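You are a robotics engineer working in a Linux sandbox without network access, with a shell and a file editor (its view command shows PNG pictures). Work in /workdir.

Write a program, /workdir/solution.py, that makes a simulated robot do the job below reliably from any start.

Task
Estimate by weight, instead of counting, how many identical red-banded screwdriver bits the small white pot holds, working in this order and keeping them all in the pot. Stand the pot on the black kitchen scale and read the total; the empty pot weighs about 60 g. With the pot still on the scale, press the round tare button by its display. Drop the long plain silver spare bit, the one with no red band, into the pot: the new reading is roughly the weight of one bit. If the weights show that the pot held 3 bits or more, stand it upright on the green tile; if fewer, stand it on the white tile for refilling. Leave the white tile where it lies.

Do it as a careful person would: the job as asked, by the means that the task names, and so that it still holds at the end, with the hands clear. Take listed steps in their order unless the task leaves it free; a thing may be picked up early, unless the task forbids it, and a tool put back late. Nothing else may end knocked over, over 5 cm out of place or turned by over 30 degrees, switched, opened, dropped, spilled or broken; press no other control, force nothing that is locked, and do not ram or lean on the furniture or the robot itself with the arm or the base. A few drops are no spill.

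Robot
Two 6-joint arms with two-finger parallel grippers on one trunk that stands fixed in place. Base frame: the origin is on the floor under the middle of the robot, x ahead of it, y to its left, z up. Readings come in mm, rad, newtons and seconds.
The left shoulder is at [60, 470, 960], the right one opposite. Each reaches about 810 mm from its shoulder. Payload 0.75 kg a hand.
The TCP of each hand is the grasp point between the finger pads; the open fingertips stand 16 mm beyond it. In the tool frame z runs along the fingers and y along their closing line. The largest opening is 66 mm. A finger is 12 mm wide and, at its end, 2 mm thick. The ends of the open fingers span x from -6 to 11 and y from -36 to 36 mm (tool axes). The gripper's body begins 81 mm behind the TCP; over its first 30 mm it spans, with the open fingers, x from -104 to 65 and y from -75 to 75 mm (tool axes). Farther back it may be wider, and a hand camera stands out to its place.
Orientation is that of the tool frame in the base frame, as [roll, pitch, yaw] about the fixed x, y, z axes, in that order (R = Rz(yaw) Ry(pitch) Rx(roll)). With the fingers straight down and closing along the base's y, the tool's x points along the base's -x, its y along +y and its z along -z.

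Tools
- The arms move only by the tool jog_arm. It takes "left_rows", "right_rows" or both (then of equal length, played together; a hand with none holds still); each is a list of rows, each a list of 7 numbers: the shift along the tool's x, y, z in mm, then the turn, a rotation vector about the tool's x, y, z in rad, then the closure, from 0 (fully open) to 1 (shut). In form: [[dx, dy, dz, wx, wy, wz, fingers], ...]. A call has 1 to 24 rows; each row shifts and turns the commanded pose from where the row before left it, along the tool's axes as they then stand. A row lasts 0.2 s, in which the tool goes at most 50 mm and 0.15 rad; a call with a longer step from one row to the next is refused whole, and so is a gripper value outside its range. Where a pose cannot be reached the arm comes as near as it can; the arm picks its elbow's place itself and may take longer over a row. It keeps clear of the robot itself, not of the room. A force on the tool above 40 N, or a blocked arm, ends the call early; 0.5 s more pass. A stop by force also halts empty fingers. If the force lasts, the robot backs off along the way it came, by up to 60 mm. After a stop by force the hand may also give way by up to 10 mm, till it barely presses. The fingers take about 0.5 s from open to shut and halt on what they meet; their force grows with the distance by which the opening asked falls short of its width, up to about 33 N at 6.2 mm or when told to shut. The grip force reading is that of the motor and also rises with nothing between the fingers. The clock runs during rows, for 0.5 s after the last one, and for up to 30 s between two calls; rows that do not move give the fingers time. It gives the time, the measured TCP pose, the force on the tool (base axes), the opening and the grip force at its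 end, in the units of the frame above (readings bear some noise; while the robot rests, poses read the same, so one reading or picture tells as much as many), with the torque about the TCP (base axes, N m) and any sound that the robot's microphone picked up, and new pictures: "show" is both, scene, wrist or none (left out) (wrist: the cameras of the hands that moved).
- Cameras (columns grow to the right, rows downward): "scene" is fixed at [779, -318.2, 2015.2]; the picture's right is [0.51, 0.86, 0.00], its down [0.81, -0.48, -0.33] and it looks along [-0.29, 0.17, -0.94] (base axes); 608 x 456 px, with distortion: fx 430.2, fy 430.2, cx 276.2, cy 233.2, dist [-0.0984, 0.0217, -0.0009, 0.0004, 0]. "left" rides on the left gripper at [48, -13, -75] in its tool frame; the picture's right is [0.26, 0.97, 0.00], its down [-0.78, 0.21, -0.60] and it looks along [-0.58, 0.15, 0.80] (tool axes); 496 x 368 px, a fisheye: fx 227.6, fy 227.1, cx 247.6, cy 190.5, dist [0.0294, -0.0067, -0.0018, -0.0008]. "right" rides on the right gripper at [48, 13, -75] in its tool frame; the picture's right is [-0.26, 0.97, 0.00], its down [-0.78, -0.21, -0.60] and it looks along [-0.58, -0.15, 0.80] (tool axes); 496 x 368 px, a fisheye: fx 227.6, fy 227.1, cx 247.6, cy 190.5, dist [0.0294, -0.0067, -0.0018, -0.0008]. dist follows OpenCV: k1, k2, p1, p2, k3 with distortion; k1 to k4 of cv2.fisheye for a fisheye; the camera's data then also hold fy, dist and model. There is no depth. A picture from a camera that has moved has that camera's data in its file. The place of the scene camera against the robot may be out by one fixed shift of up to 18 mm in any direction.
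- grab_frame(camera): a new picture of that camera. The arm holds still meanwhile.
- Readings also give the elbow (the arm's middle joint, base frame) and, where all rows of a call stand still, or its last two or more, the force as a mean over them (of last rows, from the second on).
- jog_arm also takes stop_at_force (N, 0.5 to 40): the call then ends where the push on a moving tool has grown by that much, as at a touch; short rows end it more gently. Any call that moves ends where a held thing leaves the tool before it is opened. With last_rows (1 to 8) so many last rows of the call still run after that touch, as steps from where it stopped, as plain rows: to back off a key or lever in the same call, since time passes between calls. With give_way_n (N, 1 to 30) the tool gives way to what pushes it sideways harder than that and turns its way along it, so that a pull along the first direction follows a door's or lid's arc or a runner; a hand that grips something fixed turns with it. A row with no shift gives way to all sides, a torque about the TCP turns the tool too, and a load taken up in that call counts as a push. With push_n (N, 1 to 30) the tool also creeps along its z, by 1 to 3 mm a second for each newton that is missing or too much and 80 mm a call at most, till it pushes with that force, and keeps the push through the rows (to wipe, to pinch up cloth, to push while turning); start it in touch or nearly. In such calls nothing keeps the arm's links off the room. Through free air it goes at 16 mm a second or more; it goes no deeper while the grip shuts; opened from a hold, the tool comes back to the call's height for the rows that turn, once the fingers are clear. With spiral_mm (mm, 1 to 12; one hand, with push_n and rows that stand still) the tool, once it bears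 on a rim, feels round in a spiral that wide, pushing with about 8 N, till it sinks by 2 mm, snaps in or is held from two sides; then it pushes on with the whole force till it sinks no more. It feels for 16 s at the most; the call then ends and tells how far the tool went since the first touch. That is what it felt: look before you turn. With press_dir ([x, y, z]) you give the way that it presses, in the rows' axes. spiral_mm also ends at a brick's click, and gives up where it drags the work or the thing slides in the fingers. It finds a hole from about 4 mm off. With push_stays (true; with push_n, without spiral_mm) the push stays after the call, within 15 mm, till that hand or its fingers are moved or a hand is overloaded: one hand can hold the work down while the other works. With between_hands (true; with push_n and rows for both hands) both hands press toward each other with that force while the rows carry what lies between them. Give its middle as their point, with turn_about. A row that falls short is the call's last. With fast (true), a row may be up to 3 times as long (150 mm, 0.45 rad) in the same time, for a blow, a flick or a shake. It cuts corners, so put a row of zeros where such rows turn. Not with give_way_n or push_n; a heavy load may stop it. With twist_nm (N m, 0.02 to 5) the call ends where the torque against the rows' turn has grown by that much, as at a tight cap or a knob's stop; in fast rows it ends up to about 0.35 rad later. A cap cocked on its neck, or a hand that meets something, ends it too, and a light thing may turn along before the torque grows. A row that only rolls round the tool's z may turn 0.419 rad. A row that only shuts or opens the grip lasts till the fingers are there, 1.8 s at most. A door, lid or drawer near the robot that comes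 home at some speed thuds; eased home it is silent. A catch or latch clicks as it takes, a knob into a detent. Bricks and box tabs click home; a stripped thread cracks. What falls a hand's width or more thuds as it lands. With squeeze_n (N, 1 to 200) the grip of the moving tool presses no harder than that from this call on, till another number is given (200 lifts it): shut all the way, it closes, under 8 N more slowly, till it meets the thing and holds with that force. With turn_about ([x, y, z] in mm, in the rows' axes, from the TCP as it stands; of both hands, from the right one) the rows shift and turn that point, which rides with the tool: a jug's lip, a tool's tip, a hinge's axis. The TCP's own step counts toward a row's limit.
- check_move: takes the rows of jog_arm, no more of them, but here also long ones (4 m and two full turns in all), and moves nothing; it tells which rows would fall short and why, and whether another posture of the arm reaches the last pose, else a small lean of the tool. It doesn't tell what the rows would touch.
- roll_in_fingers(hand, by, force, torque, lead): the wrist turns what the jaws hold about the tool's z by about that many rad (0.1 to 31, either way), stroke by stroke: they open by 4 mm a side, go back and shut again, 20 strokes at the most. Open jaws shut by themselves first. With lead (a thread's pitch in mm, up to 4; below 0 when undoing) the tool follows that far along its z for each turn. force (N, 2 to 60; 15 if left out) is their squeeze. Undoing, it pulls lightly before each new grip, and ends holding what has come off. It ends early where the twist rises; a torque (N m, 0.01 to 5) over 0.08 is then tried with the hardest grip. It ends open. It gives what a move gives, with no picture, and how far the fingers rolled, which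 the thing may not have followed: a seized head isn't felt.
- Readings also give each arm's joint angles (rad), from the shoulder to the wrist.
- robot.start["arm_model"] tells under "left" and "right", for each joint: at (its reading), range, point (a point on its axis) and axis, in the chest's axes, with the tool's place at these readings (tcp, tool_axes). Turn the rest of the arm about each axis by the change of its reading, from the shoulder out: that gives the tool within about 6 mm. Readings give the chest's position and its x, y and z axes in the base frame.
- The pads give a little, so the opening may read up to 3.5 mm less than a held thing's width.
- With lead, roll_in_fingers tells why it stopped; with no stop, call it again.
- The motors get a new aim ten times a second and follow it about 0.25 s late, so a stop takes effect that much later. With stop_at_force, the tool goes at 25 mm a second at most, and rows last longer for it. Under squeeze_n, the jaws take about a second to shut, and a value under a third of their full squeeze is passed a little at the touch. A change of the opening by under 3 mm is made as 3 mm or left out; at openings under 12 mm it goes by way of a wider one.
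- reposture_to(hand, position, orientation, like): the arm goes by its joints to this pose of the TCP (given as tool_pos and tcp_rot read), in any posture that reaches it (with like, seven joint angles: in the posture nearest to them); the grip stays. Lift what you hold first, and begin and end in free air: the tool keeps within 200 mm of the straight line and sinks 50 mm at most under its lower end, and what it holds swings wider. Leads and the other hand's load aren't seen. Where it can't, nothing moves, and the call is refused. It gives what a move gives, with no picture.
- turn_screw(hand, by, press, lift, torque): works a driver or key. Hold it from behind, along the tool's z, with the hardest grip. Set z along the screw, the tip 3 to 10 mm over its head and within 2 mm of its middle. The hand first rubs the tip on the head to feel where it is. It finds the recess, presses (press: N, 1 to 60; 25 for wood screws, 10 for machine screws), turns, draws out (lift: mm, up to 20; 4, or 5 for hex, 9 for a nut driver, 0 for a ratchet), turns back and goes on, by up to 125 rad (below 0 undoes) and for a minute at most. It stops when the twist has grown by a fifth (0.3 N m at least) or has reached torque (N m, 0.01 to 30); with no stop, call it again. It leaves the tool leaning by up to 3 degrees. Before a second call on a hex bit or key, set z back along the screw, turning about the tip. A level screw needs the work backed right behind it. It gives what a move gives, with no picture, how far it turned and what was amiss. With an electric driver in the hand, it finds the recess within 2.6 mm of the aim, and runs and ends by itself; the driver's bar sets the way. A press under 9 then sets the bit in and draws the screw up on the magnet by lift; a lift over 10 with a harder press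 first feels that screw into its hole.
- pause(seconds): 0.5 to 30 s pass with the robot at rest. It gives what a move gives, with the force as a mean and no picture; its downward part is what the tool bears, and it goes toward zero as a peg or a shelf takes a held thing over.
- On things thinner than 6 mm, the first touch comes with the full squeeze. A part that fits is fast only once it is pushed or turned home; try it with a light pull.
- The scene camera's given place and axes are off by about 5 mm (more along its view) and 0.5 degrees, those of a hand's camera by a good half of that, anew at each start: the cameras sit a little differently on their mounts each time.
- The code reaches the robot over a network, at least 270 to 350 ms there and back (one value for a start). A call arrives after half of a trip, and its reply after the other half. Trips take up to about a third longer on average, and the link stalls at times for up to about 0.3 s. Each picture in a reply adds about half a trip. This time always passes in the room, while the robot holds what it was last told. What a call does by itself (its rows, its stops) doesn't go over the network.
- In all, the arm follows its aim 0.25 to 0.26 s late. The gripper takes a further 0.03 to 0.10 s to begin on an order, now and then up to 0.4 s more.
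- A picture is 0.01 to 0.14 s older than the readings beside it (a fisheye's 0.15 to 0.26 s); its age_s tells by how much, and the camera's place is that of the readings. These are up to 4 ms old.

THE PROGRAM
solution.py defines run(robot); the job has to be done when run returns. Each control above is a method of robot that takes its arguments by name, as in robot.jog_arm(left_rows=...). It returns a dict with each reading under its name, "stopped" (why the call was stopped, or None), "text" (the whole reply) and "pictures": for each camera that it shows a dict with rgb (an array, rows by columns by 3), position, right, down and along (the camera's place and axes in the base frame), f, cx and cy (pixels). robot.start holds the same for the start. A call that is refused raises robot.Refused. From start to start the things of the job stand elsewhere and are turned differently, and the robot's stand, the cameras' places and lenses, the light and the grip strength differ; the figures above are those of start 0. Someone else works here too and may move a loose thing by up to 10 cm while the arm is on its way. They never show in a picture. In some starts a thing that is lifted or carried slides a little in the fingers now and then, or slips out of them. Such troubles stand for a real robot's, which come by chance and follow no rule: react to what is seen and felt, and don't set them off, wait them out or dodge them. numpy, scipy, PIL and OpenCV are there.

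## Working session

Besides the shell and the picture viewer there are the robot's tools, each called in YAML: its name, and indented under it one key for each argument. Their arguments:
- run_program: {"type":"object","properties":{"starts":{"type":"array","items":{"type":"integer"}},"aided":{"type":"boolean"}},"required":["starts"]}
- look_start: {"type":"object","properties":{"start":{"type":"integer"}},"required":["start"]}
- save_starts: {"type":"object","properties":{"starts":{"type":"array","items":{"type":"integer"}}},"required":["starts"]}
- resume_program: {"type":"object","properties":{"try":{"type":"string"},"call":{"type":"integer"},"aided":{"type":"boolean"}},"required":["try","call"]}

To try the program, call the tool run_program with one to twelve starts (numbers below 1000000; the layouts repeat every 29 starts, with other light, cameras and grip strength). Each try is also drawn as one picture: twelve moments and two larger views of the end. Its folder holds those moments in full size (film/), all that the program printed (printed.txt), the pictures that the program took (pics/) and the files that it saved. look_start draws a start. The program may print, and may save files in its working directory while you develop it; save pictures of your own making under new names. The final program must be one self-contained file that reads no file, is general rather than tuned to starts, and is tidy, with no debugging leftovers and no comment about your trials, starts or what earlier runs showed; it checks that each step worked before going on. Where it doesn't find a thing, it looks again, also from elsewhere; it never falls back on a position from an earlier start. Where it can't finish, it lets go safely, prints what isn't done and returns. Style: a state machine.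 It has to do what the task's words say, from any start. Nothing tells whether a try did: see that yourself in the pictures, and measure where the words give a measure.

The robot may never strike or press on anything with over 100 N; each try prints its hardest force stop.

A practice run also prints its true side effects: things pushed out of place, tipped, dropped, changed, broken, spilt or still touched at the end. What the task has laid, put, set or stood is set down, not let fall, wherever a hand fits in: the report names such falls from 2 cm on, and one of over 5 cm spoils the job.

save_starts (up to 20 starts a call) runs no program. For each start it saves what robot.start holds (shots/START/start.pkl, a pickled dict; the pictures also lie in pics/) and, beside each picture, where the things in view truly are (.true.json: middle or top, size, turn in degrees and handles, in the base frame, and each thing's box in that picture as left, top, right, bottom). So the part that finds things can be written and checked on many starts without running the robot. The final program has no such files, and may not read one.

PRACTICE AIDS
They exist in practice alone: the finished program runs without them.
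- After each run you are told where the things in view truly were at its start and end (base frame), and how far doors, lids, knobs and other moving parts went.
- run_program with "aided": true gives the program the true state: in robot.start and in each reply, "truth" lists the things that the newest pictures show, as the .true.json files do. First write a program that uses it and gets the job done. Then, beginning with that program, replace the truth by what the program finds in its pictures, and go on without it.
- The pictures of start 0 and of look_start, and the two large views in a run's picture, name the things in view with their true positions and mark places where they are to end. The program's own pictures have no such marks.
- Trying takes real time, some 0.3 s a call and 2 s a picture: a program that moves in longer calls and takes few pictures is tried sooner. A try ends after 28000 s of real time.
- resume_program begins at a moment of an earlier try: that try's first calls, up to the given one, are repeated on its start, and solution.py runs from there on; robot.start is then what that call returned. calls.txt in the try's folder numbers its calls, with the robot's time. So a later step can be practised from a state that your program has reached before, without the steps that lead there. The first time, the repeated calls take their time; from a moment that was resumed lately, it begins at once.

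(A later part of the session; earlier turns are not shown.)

run_program:
  starts: [61975,62991,64007,65023,66039,67055,68071,69087,70103,71119,72135,73151]

```text
start 61975: the program ran to its end; ended at 232 s after 128 calls; force stops 0; side effects: none; picture: runs/051_start61975/film.png
truly, at the start (base frame, mm): glue pot middle [656.0, -337.0, 885.0], turned 8.0 degrees; kitchen scale pan top [620.0, -150.0, 878.0], turned 180.0 degrees; kitchen scale tare button middle [565.0, -46.0, 879.0], slid to -0.0 (shut 0.0, open 2.0); long driver bit middle [558.0, -380.0, 863.0], turned -61.0 degrees; green subway tile middle [703.0, 246.0, 864.0], turned 76.0 degrees; white subway tile middle [597.0, -466.0, 864.0], turned 1.0 degrees; kitchen scale middle [620.0, -132.0, 869.0], turned 180.0 degrees
truly, at the end (base frame, mm): glue pot middle [701.0, 245.0, 893.0], turned 58.0 degrees; kitchen scale pan top [620.0, -150.0, 878.0], turned 180.0 degrees; kitchen scale tare button middle [565.0, -46.0, 879.0], slid to -0.0 (shut 0.0, open 2.0); long driver bit middle [702.0, 248.0, 875.0], turned 60.0 degrees; green subway tile middle [703.0, 246.0, 864.0], turned 76.0 degrees; white subway tile middle [597.0, -466.0, 864.0], turned 1.0 degrees; patched panel middle [620.0, 480.0, 869.0], turned -90.0 degrees
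truly, parts that move: kitchen scale tare button slides from 0 (shut) to 2 (open) mm: -0 at the start, -0 to 2 on the way, -0 at the end; trim bench middle drawer slides from 0 (shut) to 360 (open) mm: 0 at the start, 0 to 0 on the way, 0 at the end; trim bench right drawer slides from 0 (shut) to 360 (open) mm: 0 at the start, 0 to 0 on the way, 0 at the end; trim bench left drawer slides from 0 (shut) to 360 (open) mm: 0 at the start, 0 to 0 on the way, 0 at the end
The pot with its bits weighs 126 g.
One bit weighs 11 g, so the pot held about 6 bits.
The pot stands on the green tile.
Done.

start 62991: the program ran to its end; ended at 209 s after 108 calls; force stops 0; side effects: none; picture: runs/051_start62991/film.png
truly, at the start (base frame, mm): glue pot middle [702.0, -208.0, 885.0], turned -45.0 degrees; kitchen scale pan top [620.0, -41.0, 878.0], turned -180.0 degrees; kitchen scale tare button middle [565.0, 63.0, 879.0], slid to -0.0 (shut 0.0, open 2.0); long driver bit middle [643.0, -292.0, 863.0], turned 156.0 degrees; green subway tile middle [613.0, 195.0, 864.0], turned -138.0 degrees; white subway tile middle [574.0, -504.0, 864.0], turned 30.0 degrees; kitchen scale middle [620.0, -23.0, 869.0], turned -180.0 degrees
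truly, at the end (base frame, mm): glue pot middle [615.0, 195.0, 893.0], turned -15.0 degrees; kitchen scale pan top [620.0, -41.0, 878.0], turned 180.0 degrees; kitchen scale tare button middle [565.0, 63.0, 879.0], slid to -0.0 (shut 0.0, open 2.0); long driver bit middle [613.0, 204.0, 882.0], turned -130.0 degrees; green subway tile middle [613.0, 195.0, 864.0], turned -138.0 degrees; white subway tile middle [574.0, -504.0, 864.0], turned 30.0 degrees; patched panel middle [620.0, 480.0, 869.0], turned -90.0 degrees
truly, parts that move: kitchen scale tare button slides from 0 (shut) to 2 (open) mm: -0 at the start, -0 to 2 on the way, -0 at the end; trim bench middle drawer slides from 0 (shut) to 360 (open) mm: 0 at the start, 0 to 0 on the way, 0 at the end; trim bench right drawer slides from 0 (shut) to 360 (open) mm: 0 at the start, 0 to 0 on the way, 0 at the end; trim bench left drawer slides from 0 (shut) to 360 (open) mm: 0 at the start, 0 to 0 on the way, 0 at the end
The pot with its bits weighs 126 g.
One bit weighs 11 g, so the pot held about 6 bits.
The pot stands on the green tile.
Done.

start 64007: the program ran to its end; ended at 276 s after 143 calls; force stops 0; side effects: none; picture: runs/051_start64007/film.png
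truly, at the start (base frame, mm): glue pot middle [680.0, -285.0, 885.0], turned 116.0 degrees; kitchen scale pan top [620.0, -78.0, 878.0], turned 180.0 degrees; kitchen scale tare button middle [565.0, 26.0, 879.0], slid to -0.0 (shut 0.0, open 2.0); long driver bit middle [562.0, -340.0, 863.0], turned -17.0 degrees; green subway tile middle [621.0, 177.0, 864.0], turned 178.0 degrees; white subway tile middle [670.0, -580.0, 864.0], turned 13.0 degrees; kitchen scale middle [620.0, -60.0, 869.0], turned 180.0 degrees
truly, at the end (base frame, mm): glue pot middle [622.0, 178.0, 893.0], turned 159.0 degrees; kitchen scale pan top [620.0, -78.0, 878.0], turned 180.0 degrees; kitchen scale tare button middle [565.0, 26.0, 879.0], slid to -0.0 (shut 0.0, open 2.0); long driver bit middle [615.0, 174.0, 887.0], turned 63.0 degrees; green subway tile middle [621.0, 177.0, 864.0], turned 178.0 degrees; white subway tile middle [670.0, -580.0, 864.0], turned 13.0 degrees; patched panel middle [620.0, 430.0, 869.0], turned -90.0 degrees
truly, parts that move: kitchen scale tare button slides from 0 (shut) to 2 (open) mm: -0 at the start, -0 to 2 on the way, -0 at the end; trim bench middle drawer slides from 0 (shut) to 360 (open) mm: 0 at the start, 0 to 0 on the way, 0 at the end; trim bench right drawer slides from 0 (shut) to 360 (open) mm: 0 at the start, 0 to 0 on the way, 0 at the end; trim bench left drawer slides from 0 (shut) to 360 (open) mm: 0 at the start, 0 to 0 on the way, 0 at the end
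The pot with its bits weighs 126 g.
One bit weighs 11 g, so the pot held about 6 bits.
The pot stands on the green tile.
Done.

start 65023: the program ran to its end; ended at 250 s after 138 calls; force stops 0; side effects: none; picture: runs/051_start65023/film.png
truly, at the start (base frame, mm): glue pot middle [634.0, -276.0, 885.0], turned -6.0 degrees; kitchen scale pan top [620.0, -115.0, 878.0], turned -180.0 degrees; kitchen scale tare button middle [565.0, -11.0, 879.0], slid to -0.0 (shut 0.0, open 2.0); long driver bit middle [557.0, -318.0, 863.0], turned 133.0 degrees; green subway tile middle [674.0, 282.0, 864.0], turned -113.0 degrees; white subway tile middle [646.0, -465.0, 864.0], turned -117.0 degrees; driver bit middle [630.0, -276.0, 873.0], turned -6.0 degrees; driver bit middle [631.0, -265.0, 873.0], turned -6.0 degrees; driver bit middle [628.0, -286.0, 873.0], turned -6.0 degrees; kitchen scale middle [620.0, -97.0, 869.0], turned -180.0 degrees
truly, at the end (base frame, mm): glue pot middle [674.0, 282.0, 893.0], turned 60.0 degrees; kitchen scale pan top [620.0, -115.0, 878.0], turned 180.0 degrees; kitchen scale tare button middle [565.0, -11.0, 879.0], slid to -0.0 (shut 0.0, open 2.0); long driver bit middle [675.0, 277.0, 887.0], turned 174.0 degrees; green subway tile middle [674.0, 282.0, 864.0], turned -113.0 degrees; white subway tile middle [646.0, -465.0, 864.0], turned -117.0 degrees; patched panel middle [620.0, 530.0, 869.0], turned -90.0 degrees
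truly, parts that move: kitchen scale tare button slides from 0 (shut) to 2 (open) mm: -0 at the start, -0 to 2 on the way, -0 at the end; trim bench middle drawer slides from 0 (shut) to 360 (open) mm: 0 at the start, 0 to 0 on the way, 0 at the end; trim bench right drawer slides from 0 (shut) to 360 (open) mm: 0 at the start, 0 to 0 on the way, 0 at the end; trim bench left drawer slides from 0 (shut) to 360 (open) mm: 0 at the start, 0 to 0 on the way, 0 at the end
The pot with its bits weighs 126 g.
One bit weighs 11 g, so the pot held about 6 bits.
Setback while trying to stand the pot on its tile: the right arm was stopped in row 4 (right hand): the held thing left the tool; the commanded pose is now the measured one.
The pot stands on the green tile.
Done.

start 66039: the program ran to its end; ended at 282 s after 143 calls; force stops 0; side effects: none; picture: runs/051_start66039/film.png
truly, at the start (base frame, mm): glue pot middle [692.0, -239.0, 885.0], turned -101.0 degrees; kitchen scale pan top [620.0, -83.0, 878.0], turned -180.0 degrees; kitchen scale tare button middle [565.0, 21.0, 879.0], slid to -0.0 (shut 0.0, open 2.0); long driver bit middle [534.0, -274.0, 863.0], turned -76.0 degrees; green subway tile middle [681.0, 160.0, 864.0], turned 75.0 degrees; white subway tile middle [601.0, -433.0, 864.0], turned 91.0 degrees; kitchen scale middle [620.0, -65.0, 869.0], turned -180.0 degrees
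truly, at the end (base frame, mm): glue pot middle [681.0, 160.0, 893.0], turned -58.0 degrees; kitchen scale pan top [620.0, -83.0, 878.0], turned 180.0 degrees; kitchen scale tare button middle [565.0, 21.0, 879.0], slid to -0.0 (shut 0.0, open 2.0); long driver bit middle [695.0, 168.0, 875.0], turned 122.0 degrees; green subway tile middle [681.0, 160.0, 864.0], turned 75.0 degrees; white subway tile middle [601.0, -433.0, 864.0], turned 91.0 degrees; patched panel middle [620.0, 430.0, 869.0], turned -90.0 degrees
truly, parts that move: kitchen scale tare button slides from 0 (shut) to 2 (open) mm: -0 at the start, -0 to 2 on the way, -0 at the end; trim bench middle drawer slides from 0 (shut) to 360 (open) mm: 0 at the start, 0 to 0 on the way, 0 at the end; trim bench right drawer slides from 0 (shut) to 360 (open) mm: 0 at the start, 0 to 0 on the way, 0 at the end; trim bench left drawer slides from 0 (shut) to 360 (open) mm: 0 at the start, 0 to 0 on the way, 0 at the end
The pot with its bits weighs 126 g.
One bit weighs 11 g, so the pot held about 6 bits.
The pot stands on the green tile.
Done.

start 67055: the program ran to its end; ended at 266 s after 140 calls; force stops 0; side effects: none; picture: runs/051_start67055/film.png
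truly, at the start (base frame, mm): glue pot middle [567.0, -33.0, 885.0], turned 179.0 degrees; kitchen scale pan top [620.0, 114.0, 878.0], turned 180.0 degrees; kitchen scale tare button middle [565.0, 218.0, 879.0], slid to -0.0 (shut 0.0, open 2.0); long driver bit middle [536.0, -185.0, 863.0], turned -143.0 degrees; green subway tile middle [622.0, 335.0, 864.0], turned 95.0 degrees; white subway tile middle [686.0, -412.0, 864.0], turned 71.0 degrees; kitchen scale middle [620.0, 132.0, 869.0], turned 180.0 degrees; driver bit middle [572.0, -22.0, 873.0], turned 179.0 degrees; driver bit middle [572.0, -33.0, 873.0], turned 179.0 degrees; driver bit middle [571.0, -44.0, 873.0], turned 179.0 degrees
truly, at the end (base frame, mm): glue pot middle [624.0, 334.0, 893.0], turned -153.0 degrees; kitchen scale pan top [620.0, 114.0, 878.0], turned -180.0 degrees; kitchen scale tare button middle [565.0, 218.0, 879.0], slid to -0.0 (shut 0.0, open 2.0); long driver bit middle [629.0, 336.0, 887.0], turned 92.0 degrees; green subway tile middle [622.0, 335.0, 864.0], turned 95.0 degrees; white subway tile middle [686.0, -412.0, 864.0], turned 71.0 degrees; patched panel middle [620.0, 630.0, 869.0], turned -90.0 degrees; driver bit middle [622.0, 346.0, 881.0], turned -153.0 degrees
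truly, parts that move: kitchen scale tare button slides from 0 (shut) to 2 (open) mm: -0 at the start, -0 to 2 on the way, -0 at the end; trim bench middle drawer slides from 0 (shut) to 360 (open) mm: 0 at the start, 0 to 0 on the way, 0 at the end; trim bench right drawer slides from 0 (shut) to 360 (open) mm: 0 at the start, 0 to 0 on the way, 0 at the end; trim bench left drawer slides from 0 (shut) to 360 (open) mm: 0 at the start, 0 to 0 on the way, 0 at the end; pipe expander trigger slides from 0 (shut) to 7 (open) mm: -0 at the start, -0 to -0 on the way, -0 at the end
The pot with its bits weighs 126 g.
One bit weighs 11 g, so the pot held about 6 bits.
The pot stands on the green tile.
Done.

start 68071: the program ran to its end; ended at 275 s after 142 calls; force stops 0; side effects: none; picture: runs/051_start68071/film.png
truly, at the start (base frame, mm): glue pot middle [568.0, -218.0, 885.0], turned 166.0 degrees; kitchen scale pan top [620.0, -60.0, 878.0], turned 180.0 degrees; kitchen scale tare button middle [565.0, 44.0, 879.0], slid to -0.0 (shut 0.0, open 2.0); long driver bit middle [512.0, -308.0, 863.0], turned 121.0 degrees; green subway tile middle [563.0, 342.0, 864.0], turned -23.0 degrees; white subway tile middle [578.0, -403.0, 864.0], turned -15.0 degrees; driver bit middle [570.0, -230.0, 873.0], turned 166.0 degrees; driver bit middle [572.0, -219.0, 873.0], turned 166.0 degrees; driver bit middle [575.0, -209.0, 873.0], turned 166.0 degrees; kitchen scale middle [620.0, -42.0, 869.0], turned 180.0 degrees
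truly, at the end (base frame, mm): glue pot middle [567.0, 343.0, 893.0], turned -151.0 degrees; kitchen scale pan top [620.0, -60.0, 878.0], turned 180.0 degrees; kitchen scale tare button middle [565.0, 44.0, 879.0], slid to -0.0 (shut 0.0, open 2.0); long driver bit middle [561.0, 345.0, 887.0], turned -8.0 degrees; green subway tile middle [563.0, 342.0, 864.0], turned -23.0 degrees; white subway tile middle [578.0, -403.0, 864.0], turned -15.0 degrees; driver bit middle [562.0, 353.0, 881.0], turned -154.0 degrees; driver bit middle [568.0, 343.0, 881.0], turned -158.0 degrees; patched panel middle [620.0, 580.0, 869.0], turned -90.0 degrees; driver bit middle [575.0, 328.0, 875.0], turned -153.0 degrees
truly, parts that move: kitchen scale tare button slides from 0 (shut) to 2 (open) mm: -0 at the start, -0 to 2 on the way, -0 at the end; trim bench middle drawer slides from 0 (shut) to 360 (open) mm: 0 at the start, 0 to 0 on the way, 0 at the end; trim bench right drawer slides from 0 (shut) to 360 (open) mm: 0 at the start, 0 to 0 on the way, 0 at the end; trim bench left drawer slides from 0 (shut) to 360 (open) mm: 0 at the start, 0 to 0 on the way, 0 at the end
The pot with its bits weighs 126 g.
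One bit weighs 11 g, so the pot held about 6 bits.
The pot stands on the green tile.
Done.

start 69087: the program ran to its end; ended at 266 s after 141 calls; force stops 0; side effects: none; picture: runs/051_start69087/film.png
truly, at the start (base frame, mm): glue pot middle [681.0, -244.0, 885.0], turned 2.0 degrees; kitchen scale pan top [620.0, -98.0, 878.0], turned 180.0 degrees; kitchen scale tare button middle [565.0, 6.0, 879.0], slid to -0.0 (shut 0.0, open 2.0); long driver bit middle [522.0, -278.0, 863.0], turned 26.0 degrees; green subway tile middle [665.0, 279.0, 864.0], turned 59.0 degrees; white subway tile middle [621.0, -547.0, 864.0], turned 156.0 degrees
truly, at the end (base frame, mm): glue pot middle [665.0, 283.0, 893.0], turned 57.0 degrees; kitchen scale pan top [620.0, -98.0, 878.0], turned 180.0 degrees; kitchen scale tare button middle [565.0, 6.0, 879.0], slid to -0.0 (shut 0.0, open 2.0); long driver bit middle [663.0, 286.0, 879.0], turned 61.0 degrees; green subway tile middle [665.0, 279.0, 864.0], turned 59.0 degrees; white subway tile middle [621.0, -547.0, 864.0], turned 156.0 degrees; patched panel middle [620.0, 530.0, 869.0], turned -90.0 degrees
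truly, parts that move: kitchen scale tare button slides from 0 (shut) to 2 (open) mm: -0 at the start, -0 to 2 on the way, -0 at the end; trim bench middle drawer slides from 0 (shut) to 360 (open) mm: 0 at the start, 0 to 0 on the way, 0 at the end; trim bench right drawer slides from 0 (shut) to 360 (open) mm: 0 at the start, 0 to 0 on the way, 0 at the end; trim bench left drawer slides from 0 (shut) to 360 (open) mm: 0 at the start, 0 to 0 on the way, 0 at the end
The pot with its bits weighs 126 g.
One bit weighs 11 g, so the pot held about 6 bits.
The pot stands on the green tile.
Done.

start 70103: the program ran to its end; ended at 278 s after 137 calls; force stops 0; side effects: bit tipped; picture: runs/051_start70103/film.png
truly, at the start (base frame, mm): glue pot middle [680.0, -300.0, 885.0], turned -20.0 degrees; kitchen scale pan top [654.0, -98.0, 878.0], turned 180.0 degrees; kitchen scale tare button middle [599.0, 6.0, 879.0], slid to -0.0 (shut 0.0, open 2.0); long driver bit middle [560.0, -368.0, 863.0], turned -4.0 degrees; green subway tile middle [624.0, 177.0, 864.0], turned 3.0 degrees; white subway tile middle [569.0, -503.0, 864.0], turned 113.0 degrees
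truly, at the end (base frame, mm): glue pot middle [627.0, 178.0, 893.0], turned 23.0 degrees; kitchen scale pan top [654.0, -98.0, 878.0], turned -180.0 degrees; kitchen scale tare button middle [599.0, 6.0, 879.0], slid to -0.0 (shut 0.0, open 2.0); long driver bit middle [621.0, 185.0, 875.0], turned 33.0 degrees; green subway tile middle [624.0, 177.0, 864.0], turned 3.0 degrees; white subway tile middle [569.0, -503.0, 864.0], turned 113.0 degrees; patched panel middle [620.0, 480.0, 869.0], turned -90.0 degrees
truly, parts that move: kitchen scale tare button slides from 0 (shut) to 2 (open) mm: -0 at the start, -0 to 2 on the way, -0 at the end; trim bench middle drawer slides from 0 (shut) to 360 (open) mm: 0 at the start, 0 to 0 on the way, 0 at the end; trim bench right drawer slides from 0 (shut) to 360 (open) mm: 0 at the start, 0 to 0 on the way, 0 at the end; trim bench left drawer slides from 0 (shut) to 360 (open) mm: 0 at the start, 0 to 0 on the way, 0 at the end
The pot with its bits weighs 126 g.
One bit weighs 11 g, so the pot held about 6 bits.
The pot stands on the green tile.
Done.

start 71119: the program ran to its end; ended at 225 s after 124 calls; force stops 0; side effects: none; picture: runs/051_start71119/film.png
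truly, at the start (base frame, mm): glue pot middle [633.0, -319.0, 885.0], turned 55.0 degrees; kitchen scale pan top [620.0, -137.0, 878.0], turned -180.0 degrees; kitchen scale tare button middle [565.0, -33.0, 879.0], slid to -0.0 (shut 0.0, open 2.0); long driver bit middle [521.0, -347.0, 863.0], turned 24.0 degrees; green subway tile middle [642.0, 162.0, 864.0], turned -176.0 degrees; white subway tile middle [597.0, -476.0, 864.0], turned 85.0 degrees; patched panel middle [620.0, 530.0, 869.0], turned -90.0 degrees; driver bit middle [621.0, -316.0, 873.0], turned 55.0 degrees; driver bit middle [630.0, -323.0, 873.0], turned 55.0 degrees; driver bit middle [630.0, -323.0, 867.0], turned 55.0 degrees; driver bit middle [640.0, -329.0, 873.0], turned 55.0 degrees; driver bit middle [640.0, -329.0, 867.0], turned 55.0 degrees; kitchen scale middle [620.0, -119.0, 869.0], turned -180.0 degrees
truly, at the end (base frame, mm): glue pot middle [643.0, 163.0, 893.0], turned 89.0 degrees; kitchen scale pan top [620.0, -137.0, 878.0], turned 180.0 degrees; kitchen scale tare button middle [565.0, -33.0, 879.0], slid to -0.0 (shut 0.0, open 2.0); long driver bit middle [643.0, 157.0, 881.0], turned 54.0 degrees; green subway tile middle [642.0, 162.0, 864.0], turned -176.0 degrees; white subway tile middle [597.0, -476.0, 864.0], turned 85.0 degrees; patched panel middle [620.0, 530.0, 869.0], turned -90.0 degrees
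truly, parts that move: kitchen scale tare button slides from 0 (shut) to 2 (open) mm: -0 at the start, -0 to 2 on the way, -0 at the end; trim bench middle drawer slides from 0 (shut) to 360 (open) mm: 0 at the start, 0 to 0 on the way, 0 at the end; trim bench right drawer slides from 0 (shut) to 360 (open) mm: 0 at the start, 0 to 0 on the way, 0 at the end
The pot with its bits weighs 126 g.
One bit weighs 11 g, so the pot held about 6 bits.
The pot stands on the green tile.
Done.

start 72135: the program ran to its end; ended at 262 s after 130 calls; force stops 0; side effects: none; picture: runs/051_start72135/film.png
truly, at the start (base frame, mm): glue pot middle [689.0, -262.0, 885.0], turned -107.0 degrees; kitchen scale pan top [620.0, -93.0, 878.0], turned 180.0 degrees; kitchen scale tare button middle [565.0, 11.0, 879.0], slid to -0.0 (shut 0.0, open 2.0); long driver bit middle [523.0, -393.0, 863.0], turned -161.0 degrees; green subway tile middle [655.0, 327.0, 864.0], turned -22.0 degrees; white subway tile middle [656.0, -419.0, 864.0], turned 24.0 degrees
truly, at the end (base frame, mm): glue pot middle [656.0, 328.0, 893.0], turned -43.0 degrees; kitchen scale pan top [620.0, -93.0, 878.0], turned 180.0 degrees; kitchen scale tare button middle [565.0, 11.0, 879.0], slid to -0.0 (shut 0.0, open 2.0); green subway tile middle [655.0, 327.0, 864.0], turned -22.0 degrees; white subway tile middle [656.0, -419.0, 864.0], turned 24.0 degrees; patched panel middle [620.0, 580.0, 869.0], turned -90.0 degrees
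truly, parts that move: kitchen scale tare button slides from 0 (shut) to 2 (open) mm: -0 at the start, -0 to 2 on the way, -0 at the end; trim bench middle drawer slides from 0 (shut) to 360 (open) mm: 0 at the start, 0 to 0 on the way, 0 at the end; trim bench right drawer slides from 0 (shut) to 360 (open) mm: 0 at the start, 0 to 0 on the way, 0 at the end; trim bench left drawer slides from 0 (shut) to 360 (open) mm: 0 at the start, 0 to 0 on the way, 0 at the end
The pot with its bits weighs 126 g.
One bit weighs 11 g, so the pot held about 6 bits.
Setback while trying to stand the pot on its tile: the right arm was stopped in row 9 (right hand): the held thing left the tool; the commanded pose is now the measured one.
The pot stands on the green tile.
Done.

start 73151: the program ran to its end; ended at 258 s after 138 calls; force stops 0; side effects: none; picture: runs/051_start73151/film.png
truly, at the start (base frame, mm): glue pot middle [662.0, -247.0, 885.0], turned 133.0 degrees; kitchen scale pan top [620.0, -84.0, 878.0], turned -180.0 degrees; kitchen scale tare button middle [565.0, 20.0, 879.0], slid to -0.0 (shut 0.0, open 2.0); long driver bit middle [525.0, -304.0, 863.0], turned 81.0 degrees; green subway tile middle [637.0, 301.0, 864.0], turned -123.0 degrees; white subway tile middle [564.0, -497.0, 864.0], turned 90.0 degrees; kitchen scale middle [620.0, -66.0, 869.0], turned -180.0 degrees
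truly, at the end (base frame, mm): glue pot middle [638.0, 301.0, 893.0], turned -169.0 degrees; kitchen scale pan top [620.0, -84.0, 878.0], turned 180.0 degrees; kitchen scale tare button middle [565.0, 20.0, 879.0], slid to -0.0 (shut 0.0, open 2.0); long driver bit middle [637.0, 295.0, 882.0], turned 78.0 degrees; green subway tile middle [637.0, 301.0, 864.0], turned -123.0 degrees; white subway tile middle [564.0, -497.0, 864.0], turned 90.0 degrees; patched panel middle [620.0, 530.0, 869.0], turned -90.0 degrees
truly, parts that move: kitchen scale tare button slides from 0 (shut) to 2 (open) mm: -0 at the start, -0 to 2 on the way, -0 at the end; trim bench middle drawer slides from 0 (shut) to 360 (open) mm: 0 at the start, 0 to 0 on the way, 0 at the end; trim bench right drawer slides from 0 (shut) to 360 (open) mm: 0 at the start, 0 to 0 on the way, 0 at the end; trim bench left drawer slides from 0 (shut) to 360 (open) mm: 0 at the start, 0 to 0 on the way, 0 at the end
The pot with its bits weighs 126 g.
One bit weighs 11 g, so the pot held about 6 bits.
The pot stands on the green tile.
Done.
```

```bash
cd /workdir && ls runs/051_start70103 runs/051_start70103/film runs/051_start70103/pics | head -120 && cat runs/051_start70103/printed.txt && cmp solution.py /tmp/v3.py && wc -l solution.py
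```

```text
runs/051_start70103:
calls.txt
film
film.png
pics
printed.txt
solution.py

runs/051_start70103/film:
00_0s.png
01_27s.png
02_46s.png
03_58s.png
04_82s.png
05_99s.png
06_125s.png
07_150s.png
08_183s.png
09_203s.png
10_243s.png
11_278s.png

runs/051_start70103/pics:
000_left.json
000_left.png
000_right.json
000_right.png
000_scene.json
000_scene.png
003_scene.json
003_scene.png
006_right.json
006_right.png
008_right.json
008_right.png
011_right.json
011_right.png
013_right.json
013_right.png
017_right.json
017_right.png
020_right.json
020_right.png
021_right.json
021_right.png
032_right.json
032_right.png
033_right.json
033_right.png
039_left.json
039_left.png
041_left.json
041_left.png
044_left.json
044_left.png
046_left.json
046_left.png
060_left.json
060_left.png
062_left.json
062_left.png
068_right.json
068_right.png
069_right.json
069_right.png
071_right.json
071_right.png
074_right.json
074_right.png
087_right.json
087_right.png
099_left.json
099_left.png
101_left.json
101_left.png
106_right.json
106_right.png
108_right.json
108_right.png
111_right.json
111_right.png
114_right.json
114_right.png
116_right.json
116_right.png
117_right.json
117_right.png
130_right.json
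130_right.png
131_right.json
131_right.png
136_left.json
136_left.png
138_left.json
138_left.png
140_left.json
140_left.png
143_left.json
143_left.png
146_left.json
146_left.png
148_left.json
148_left.png
149_left.json
149_left.png
163_left.json
163_left.png
164_left.json
164_left.png
The pot with its bits weighs 126 g.
One bit weighs 11 g, so the pot held about 6 bits.
The pot stands on the green tile.
Done.
1671 solution.py
```

```bash
cd /workdir && cat src/g_job.py
```

```text
# ---------------------------------------------------------------------------------------------
# The job

class State(Enum):
    STAND_ON_SCALE = "stand the pot on the scale"
    READ_TOTAL = "read the total weight"
    TARE = "tare the scale"
    ADD_SPARE_BIT = "drop the spare bit into the pot"
    READ_ONE_BIT = "read the weight of one bit"
    STAND_ON_TILE = "stand the pot on its tile"
    DONE = "done"


class Job:
    """Each state does one step, checks it and names the next state. After a setback the hands let
    go and draw back, what was lost is looked for anew, and the step is tried again."""

    ATTEMPTS = 7

    def __init__(self, robot):
        self.robot = robot
        self.arms = Arm(robot, "right"), Arm(robot, "left")
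        self.things, self.last_seen = {}, {}
        self.finds, self.doubted = {}, []       # each thing as a search found it; finds that were denied
        self.scene_error = None         # how far the scene camera's places are off from the hands'
        self.total = self.one_bit = None
        self.bit_in_pot = self.bit_may_be_in_pot = False
        self.missed_grips = []
        self.state, self.setbacks = State.STAND_ON_SCALE, Counter()

    def run(self):
        steps = {State.STAND_ON_SCALE: self.stand_on_scale, State.READ_TOTAL: self.read_total,
                 State.TARE: self.tare, State.ADD_SPARE_BIT: self.add_spare_bit,
                 State.READ_ONE_BIT: self.read_one_bit, State.STAND_ON_TILE: self.stand_on_tile}
        while self.state is not State.DONE and self.setbacks[self.state] < self.ATTEMPTS:
            try:
                if self.state is not State.STAND_ON_TILE and not self.pot_on_pan():
                    self.state = State.STAND_ON_SCALE
                self.state = steps[self.state]()
            except (Setback, self.robot.Refused) as trouble:
                print(f"Setback while trying to {self.state.value}: {trouble}.")
                self.setbacks[self.state] += 1
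                self.draw_back()
        self.draw_back()
        if self.state is State.DONE:
            print("Done.")
        else:
            left = list(State)[list(State).index(self.state):-1]
            print(f"Not done: {'; '.join(state.value for state in left)}.")

    # The states

    def stand_on_scale(self):
        if not self.pot_on_pan():
            self.take_over(self.nearest_arm(self.find("pot").place))
            self.move_pot("scale", self.weighing_point())
            if not self.pot_on_pan():
                raise Setback("the pot is not on the pan")
        if self.total is None:
            return State.READ_TOTAL
        return State.READ_ONE_BIT if self.bit_in_pot else State.TARE

    def read_total(self):
        grams = self.read_scale()
        if grams < 0.7 * EMPTY_POT_GRAMS:
            self.forget("pot")
            raise Setback(f"the scale shows only {grams} g")
        self.total = grams
        print(f"The pot with its bits weighs {grams} g.")
        return State.TARE

    def tare(self):
        self.press_button()
        grams = self.read_scale()
        if grams > 1:
            raise Setback(f"the scale still shows {grams} g")
        return State.ADD_SPARE_BIT

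    def add_spare_bit(self):
        if not (self.bit_may_be_in_pot and self.bit_fell_into_pot()):
            self.bit_may_be_in_pot = False
            arm, grip = self.grip_bit(self.arms)
            if not reaches_into(arm, self.things["pot"]):
                self.pass_bit(arm, grip)
                arm, grip = self.grip_bit([self.other(arm)])
            self.drop_bit(arm, grip)
        self.bit_in_pot = True
        return State.READ_ONE_BIT

    def read_one_bit(self):
        grams = self.read_scale()
        if grams < 2:
            self.bit_in_pot, self.state = False, State.ADD_SPARE_BIT
            raise Setback("the scale shows no bit in the pot")
        if grams > 0.7 * EMPTY_POT_GRAMS:
            self.forget("pot")
            raise Setback(f"{grams} g cannot be the weight of one bit")
        self.one_bit = grams
        print(f"One bit weighs {grams} g, so the pot held about {self.bits_held()} bits.")
        return State.STAND_ON_TILE

    def stand_on_tile(self):
        tile = "green tile" if self.bits_held() >= ENOUGH_BITS else "white tile"
        if not self.pot_on_tile(tile):
            self.move_pot(tile, TILE_HEIGHT * UP)
            if not self.pot_on_tile(tile):
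                raise Setback(f"the pot is not in the middle of the {tile}")
        print(f"The pot stands on the {tile}.")
        return State.DONE

    def bits_held(self):
        return round((self.total - EMPTY_POT_GRAMS) / self.one_bit)

    def pot_on_pan(self):
        offset = self.find("scale").to_own(self.find("pot").place) - PAN_MIDDLE
        return (np.abs(offset[:2]) < np.array(PAN_SIZE) / 2 - POT_FOOT + 4).all()

    def pot_on_tile(self, tile):
        pot = self.find("pot")
        along, across, _ = np.abs(self.find(tile).to_own(pot.place))
        return along < 25 and across < 9 and pot.slant < 8 * DEG

    # The arms

    def nearest_arm(self, place, arms=None):
        return min(arms or self.arms, key=lambda arm: level_distance(arm.shoulder, place))

    def other(self, arm):
        return self.arms[arm is self.arms[0]]

    def take_over(self, arm):
        """Give the bench to one arm. At its first turn it learns from the scale how its hand is misread."""
        self.other(arm).park()
        if not arm.calibrated:
            scale = self.find("scale")
            self.look_at(arm, scale.to_base([0.0, 10.0, SCALE_HEIGHT]), 150.0)
            fit = self.refit(arm, "scale", UNCALIBRATED)
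            arm.learn_orientation(fit.camera_turn)
            if self.scene_error is None:
                self.scene_error = (scale.place - fit.thing.place) * [1, 1, 0]
                for thing in self.things.values():
                    thing.place = thing.place - self.scene_error * (thing.kind != "scale")

    def draw_back(self):
        for arm in self.arms:
            try:
                arm.park()
            except (Setback, self.robot.Refused) as trouble:
                print(f"Setback while drawing back: {trouble}.")

    # Finding things

    def forget(self, kind):
        if kind in self.things:
            self.last_seen[kind] = self.things.pop(kind).place[:2]
        if kind == "scale":             # the pot may have moved with it, or hide it
            self.forget("pot")

    def doubt(self, kind):
        """Forget a thing that a closer look denied; the two tiles may have been mixed up."""
        self.doubted.append(self.finds[kind])
        for lost in TILES if kind in TILES else [kind]:
            self.forget(lost)

    def scene_view(self):
        for arm in self.arms:
            arm.park()
        view = View(self.robot.grab_frame(camera="scene")["pictures"]["scene"])
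        if self.scene_error is not None:
            view.eye = view.pivot = view.eye - self.scene_error
        return view

    def survey(self):
        """Look with the scene camera for all things whose place is not known."""
        view = self.scene_view()
        for kind in LOOKS:
            if kind not in self.things and not (kind == "bit" and self.bit_in_pot):
                self.search_in(view, kind)

    def search_in(self, view, kind):
        if "pot" in self.things:
            view.hide(pot_solid(self.things["pot"]))
        thing = search(view, kind, self.things, self.doubted)
        if thing:
            self.things[kind] = self.finds[kind] = thing

    def find(self, kind):
        """Where a thing is. If the scene camera misses it, the hands' cameras sweep the bench."""
        if kind == "pot" and kind not in self.things and kind in self.last_seen:
            self.search_round(self.last_seen[kind], kind)       # glare on the pan can hide it from above
        if kind not in self.things:
            self.survey()
        stations = [(560, -330), (580, -520), (640, -180), (580, 30), (600, 220), (600, 400), (700, -400)]
        if kind == "green tile":
            stations.reverse()
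        for station in [self.last_seen[kind]] + stations if kind in self.last_seen else stations:
            if kind not in self.things:
                self.search_round(station, kind)
        if kind not in self.things:
            self.doubted.clear()
            raise Setback(f"the {kind} is nowhere to be seen")
        return self.things[kind]

    def search_round(self, place, kind):
        point = np.r_[place, BENCH_Z]
        arm = self.nearest_arm(point)
        if kind == "scale":
            self.draw_back()
        else:
            self.take_over(arm)
        self.look_at(arm, point, 190.0)
        self.search_in(arm.look(), kind)

    def look_at(self, arm, point, distance):
        """Point the hand's camera at a place, from another side after each setback."""
        swing = (0, 18, -18)[self.setbacks[self.state] % 3] * DEG
        arm.opening = FULL_OPENING
        arm.travel(cheapest(looking_poses(arm, point, distance, swing, self.things.get("pot")), "look there"))

    def fit_near(self, view, kind, spread):
        if kind != "pot" and "pot" in self.things:
            view.hide(pot_solid(self.things["pot"]))
        guess = self.things[kind]
        fit = fit_thing(view, guess, spread)
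        if kind == "scale" and fit.support > 0.45 and display_light(view, fit) < 0.8:
            self.things[kind] = Thing.upright(kind, guess.place, guess.yaw + np.pi)
            raise Setback("the scale faces the other way")
        return fit

    def refit(self, arm, kind, spread):
        """Find a thing's exact place in the hand's camera."""
        view = arm.look()
        fit = self.fit_near(view, kind, spread)
        if kind == "pot" and fit.support < 0.8:
            leaning = self.fit_near(view, kind, LEANING)
            fit = leaning if leaning.support > fit.support + 0.12 else fit
        if not believable(view, fit) or fit.in_sight < 0.2:
            self.doubt(kind)
            raise Setback(f"the {kind} is not where it was expected")
        self.things[kind] = fit.thing
        return fit

    def refresh(self, arm, kinds):
        """Bring the places of those of these things up to date that the hand's camera sees well."""
        for kind in kinds:
            fit = self.fit_near(arm.look(), kind, NEAR)
            if fit.in_sight > 0.2 and fit.support > 0.7:
                self.things[kind] = fit.thing

    # The scale

    def weighing_point(self):
        """The point of the pan from which the arms best manage all that follows."""
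        scale, pot, spots = self.things["scale"], self.things["pot"], free_spots(self.things)
        bit_arm = self.nearest_arm(self.things.get("bit", pot).place)
        tiles = [self.things[kind].place for kind in TILES if kind in self.things]

        def cost(spot):
            return (route(self.arms, pot.place, spot, spots)[0] + strain(bit_arm, spot)
                    + sum(route(self.arms, spot, tile, spots)[0] for tile in tiles)
                    + 0.3 * (level_distance(spot, scale.to_base(PAN_MIDDLE)) / 30) ** 2)

        return scale.to_own(min(pan_spots(scale), key=cost))

    def read_scale(self):
        """Read the display from one side after another till two readings agree."""
        readings = []
        display = self.find("scale").to_base(DISPLAY_MIDDLE)
        for arm in sorted(self.arms, key=lambda arm: level_distance(arm.shoulder, display)):
            for swing, distance in ((0, 70), (22, 80), (-22, 80), (0, 115), (35, 110), (-35, 110)):
                poses = list(looking_poses(arm, display, distance, swing * DEG, self.things.get("pot")))
                if not poses:
                    continue
                self.take_over(arm)
                arm.opening = FULL_OPENING
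                arm.travel(cheapest(poses, "see the display"))
                view = arm.look()
                fit = self.fit_near(view, "scale", ROUGH)
                if fit.support < 0.4:
                    self.forget("scale")
                    raise Setback("the scale is not where it was expected")
                grams = read_display(view, fit)
                if grams is not None:
                    if any(abs(grams - earlier) <= 1 for earlier in readings):
                        return grams
                    readings.append(grams)
        self.forget("pot")
        raise Setback("the display cannot be read")

    def press_button(self):
        button, pot, options = self.things["scale"].to_base(BUTTON_TOP), self.things["pot"], []
        for arm, tilt, swing in product(self.arms, TILTS, np.array([0, 15, -15]) * DEG):
            pose = pointing(tool_axes(arm.bearing(button) + swing, tilt), button)
            cost = effort(arm, pose.shifted(20 * UP)) + 4 * abs(swing) + 4 * arm.parked
            if cost < np.inf and clears(pot, pose, 0.0, 10.0) and clears(pot, pose.back(60), FULL_OPENING):
                options.append((cost, (arm, pose)))
        arm, pose = cheapest(options, "press the tare button")
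        self.take_over(arm)
        arm.opening = FULL_OPENING
        arm.travel(pose.back(60))
        pose = pointing(pose.axes, self.refit(arm, "scale", NEAR).thing.to_base(BUTTON_TOP))
        arm.set_opening(0.0)
        arm.move(pose.shifted(22 * UP))
        arm.reach(pose.shifted(9 * UP), (2.0, 2.0, 5.0))
        touched = arm.lower_to_touch(pose)
        arm.move(pose.shifted(20 * UP), pose.back(60))
        if not touched:
            raise Setback("the fingers did not meet the button")

    # The bit

    def grip_bit(self, arms):
        """Take the bit with one of these arms. Returns that arm and its grip."""
        arm = self.nearest_arm(self.find("bit").place, arms)
        self.take_over(arm)
        self.look_at(arm, self.things["bit"].place, 90.0)
        self.refit(arm, "bit", ROUGH)
        self.refresh(arm, [kind for kind, thing in self.things.items()
                           if kind != "bit" and thing.distance(self.things["bit"].place) < 60])
        arm, grip = best_bit_grip(arms, self.things, self.missed_grips)
        self.take_over(arm)
        arm.travel(grip.pose(self.things["bit"]).back(75))
        self.refit(arm, "bit", ROUGH)
        arm.move(grip.pose(self.things["bit"]).back(35))
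        pose = grip.pose(self.refit(arm, "bit", NEAR).thing)
        arm.set_opening(grip.opening)
        arm.reach(pose.shifted(10 * UP), (2.0, 2.0, 6.0))
        if not (arm.lower_to_touch(pose) and self.pinch_bit(arm, grip)):
            self.missed_grips.append(grip)
            self.doubt("bit")
            raise Setback("the fingers missed the bit")
        self.forget("bit")
        return arm, grip

    @staticmethod
    def pinch_bit(arm, grip):
        """Close the fingers that touch down round the bit, and tell if they hold it."""
        # A finger that bears on the bench drags the hand as it closes, so most of the way is unloaded.
        arm.opening = grip.release
        arm.press(0.0)
        arm.press(6.0)
        arm.set_opening(0.0, BIT_SQUEEZE)
        for give in np.arange(0.0, -13.0, -2.0):
            if arm.width > grip.release - 2.0:      # a finger has caught on something, so ease up
                arm.press(give)
        return max(grip.release - 12.0, 2.0) < arm.width < grip.release - 2.0

    @staticmethod
    def lay_bit(arm, grip, pose):
        arm.move(pose.shifted(28 * UP))
        arm.reach(pose.shifted(10 * UP), (3.0, 3.0, 6.0))
        arm.lower_to_touch(pose)
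        arm.press(-2.0)
        arm.set_opening(grip.release)
        arm.move(arm.pose.back(30))

    def pass_bit(self, arm, grip):
        """Lay the held bit down within the other arm's reach."""
        pose, bit = cheapest(relay_poses(arm, self.other(arm), grip, self.things), "pass the bit on")
        arm.move(arm.pose.shifted(28 * UP))
        self.lay_bit(arm, grip, pose)
        self.things["bit"] = bit

    def drop_bit(self, arm, grip):
        origin, pot = arm.pose, self.things["pot"]

        def over_pot():
            pose = cheapest(drop_poses(arm, self.things["pot"], grip), "reach into the pot")
            rise = self.things["pot"].place[2] + POT_HEIGHT + 10 - pose.to_base(grip.ends)[:, 2].min()
            return pose, pose.shifted(rise * UP)

        try:
            _, above = over_pot()
            start = origin.shifted(28 * UP)
            beside = min(arm.path(start, above, 10.0), key=lambda at: abs(level_distance(at.place, above.place) - 80))
            arm.move(start, beside.shifted(UP * (above.place - beside.place)[2]), above)
            self.refit(arm, "pot", ROUGH)
            inside, above = over_pot()
            arm.reach(above, (3.0, 3.0, 6.0))
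            arm.move(inside)
            if arm.width < 2.0:
                raise Setback("the bit slipped out of the fingers")
        except Setback:
            fingertips = arm.pose.to_base(FINGERTIP)
            self.bit_may_be_in_pot, self.last_seen["bit"] = pot.distance(fingertips) < 25, fingertips[:2]
            if arm.width >= 2.0:
                arm.travel(origin.shifted(60 * UP))
                self.lay_bit(arm, grip, origin)
            raise
        arm.set_opening(grip.release)
        arm.move(above)

    def bit_fell_into_pot(self):
        """A bit that was lost is in the pot if the scale bears it and it does not lie on the pan."""
        if self.read_scale() < 2:
            return False
        scale, pot = self.things["scale"], self.things["pot"]
        arm = self.nearest_arm(self.last_seen["bit"])
        for swing in (None, 25 * DEG, -25 * DEG):
            if swing is None:
                view = self.scene_view()
            else:
                self.take_over(arm)
                arm.travel(cheapest(looking_poses(arm, pot.place, 130.0, swing, pot), "see the pan"))
                view = arm.look()
            self.search_in(view, "bit")
            if "bit" in self.things and scale.distance(self.things["bit"].place) < 0:
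                return False
            self.things.pop("bit", None)
        return True

    # The pot

    def move_pot(self, kind, point):
        """Stand the pot on a point of the scale or of a tile. If no one arm reaches both places,
        the first leaves it on a free spot for the second."""
        self.find("scale")
        goal = self.find(kind).to_base(point)
        _, arm, spot = route(self.arms, self.find("pot").place, goal, free_spots(self.things))
        if spot is not None:
            self.carry_pot(arm, "scale", self.things["scale"].to_own(spot))
            arm = self.other(arm)
        self.carry_pot(arm, kind, point)

    def carry_pot(self, arm, kind, point):
        """Take the pot to a point given in the frame of the scale or of a tile."""
        self.take_over(arm)
        if kind in TILES:
            goal = self.things[kind].to_base(point)
            arm.opening = FULL_OPENING
            arm.travel(wall_grip(arm, goal, carrying_tilt(arm, self.things["pot"], goal)).back(100))
            self.refit(arm, kind, ROUGH)
        self.grip_pot(arm, self.things[kind].to_base(point))
        origin, width = self.things["pot"].place, arm.width
        hold = Pose(arm.pose.to_own(origin), arm.pose.axes.T @ self.things["pot"].axes)
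        # The arm may misread its height by a centimetre; the standing pot shows by how much.
        support = surface_behind(origin + 1000 * UP, np.r_[origin[:2], BENCH_Z], self.things)
        lifted = np.r_[origin[:2], CARRY_HEIGHT + np.clip(origin[2] - support[2], -5.0, 12.0)]
        try:
            hold = self.bring_pot(arm, hold, lifted)
            if hold.to_own(FINGERTIP)[2] > POT_HEIGHT - POT_GRIP_DEPTH / 2 or arm.width < 0.55 * width:
                raise Setback("the pot is sliding out of the fingers")
            hold = self.bring_pot(arm, hold, lifted, np.r_[self.things[kind].to_base(point)[:2], lifted[2]])
            fit = self.fit_near(arm.look(), kind, ROUGH if kind in TILES else NEAR)
            if fit.in_sight > 0.2 and fit.support < 0.4:
                self.forget(kind)
                raise Setback(f"the {kind} has been moved")
            if fit.in_sight > 0.2 and fit.support > 0.8:
                self.things[kind] = fit.thing
            self.set_pot_down(arm, hold, self.things[kind].to_base(point))
        except Setback:
            if arm.opening == 0 and arm.width > 1.0:
                arm.move(self.holding_pose(arm, hold, lifted))
                self.set_pot_down(arm, hold, origin)
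            self.forget("pot")
            raise
        arm.move(arm.pose.back(50))
        arm.opening = FULL_OPENING
        arm.move(arm.pose.back(45))
        if self.refit(arm, "pot", NEAR).thing.slant > 8 * DEG:
            raise Setback("the pot does not stand upright")
        self.refresh(arm, [kind])

    def grip_pot(self, arm, goal):
        def grip():
            pot = self.things["pot"]
            return wall_grip(arm, pot.place, carrying_tilt(arm, pot, goal), pot.axes[:, 2])

        arm.opening = FULL_OPENING
        arm.travel(grip().back(90))
        self.refit(arm, "pot", ROUGH)
        arm.opening = POT_OPENING
        arm.move(grip().back(48))
        self.refit(arm, "pot", NEAR)
        arm.reach(grip(), (3.0, 3.0, 3.0))
        fit = self.fit_near(arm.look(), "pot", NEAR)
        if fit.support < 0.35:
            self.forget("pot")
            raise Setback("the pot is not between the fingers")
        self.things["pot"] = fit.thing
        arm.set_opening(0.0)
        if not 1.0 < arm.width < 14.0:
            raise Setback("the fingers missed the pot's wall")

    @staticmethod
    def holding_pose(arm, hold, place):
        """The hand's pose that has the held pot upright, or as nearly so as can be, at this place."""
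        axes = turn(UP * (arm.bearing(place) - arm.bearing(arm.pose.to_base(hold.place)))) @ arm.pose.axes
        righting = np.cross(axes @ hold.axes[:, 2], UP)
        poses = ((share, pointing(turn(share * righting) @ axes, place, hold.place)) for share in np.linspace(0, 1, 6))
        return cheapest(((effort(arm, pose) + ((1 - share) * np.linalg.norm(righting) / (1.5 * DEG)) ** 2, pose)
                         for share, pose in poses), "bring the pot there")

    def bring_pot(self, arm, hold, *places):
        """Carry the held pot through these places. Returns its pose in the tool frame as it is then seen."""
        *way, goal = (self.holding_pose(arm, hold, place) for place in places)
        arm.reach(goal, (9.0, 9.0, 6.0), way)
        if arm.width < 1.0:
            raise Setback("the pot slipped out of the fingers")
        self.things["pot"] = Thing(arm.pose.to_base(hold.place), arm.pose.axes @ hold.axes, "pot")
        fit = self.fit_near(arm.look(), "pot", IN_HAND)
        if fit.support < 0.45:
            return hold
        seen_from = Pose(arm.pose.place, turn(fit.camera_turn) @ arm.pose.axes)
        return Pose(seen_from.to_own(fit.thing.place), seen_from.axes.T @ fit.thing.axes)

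    def set_pot_down(self, arm, hold, place):
        pose = self.holding_pose(arm, hold, place)
        arm.reach(pose.shifted(9 * UP), (3.0, 3.0, 6.0))
        if arm.width < 1.0:
            raise Setback("the pot slipped out of the fingers")
        if not arm.lower_to_touch(pose):
            raise Setback("the pot did not meet its support")
        arm.press(0.0)
        self.things["pot"] = Thing.upright("pot", arm.pose.to_base(hold.place))
        arm.set_opening(POT_OPENING)


def run(robot):
    Job(robot).run()
```

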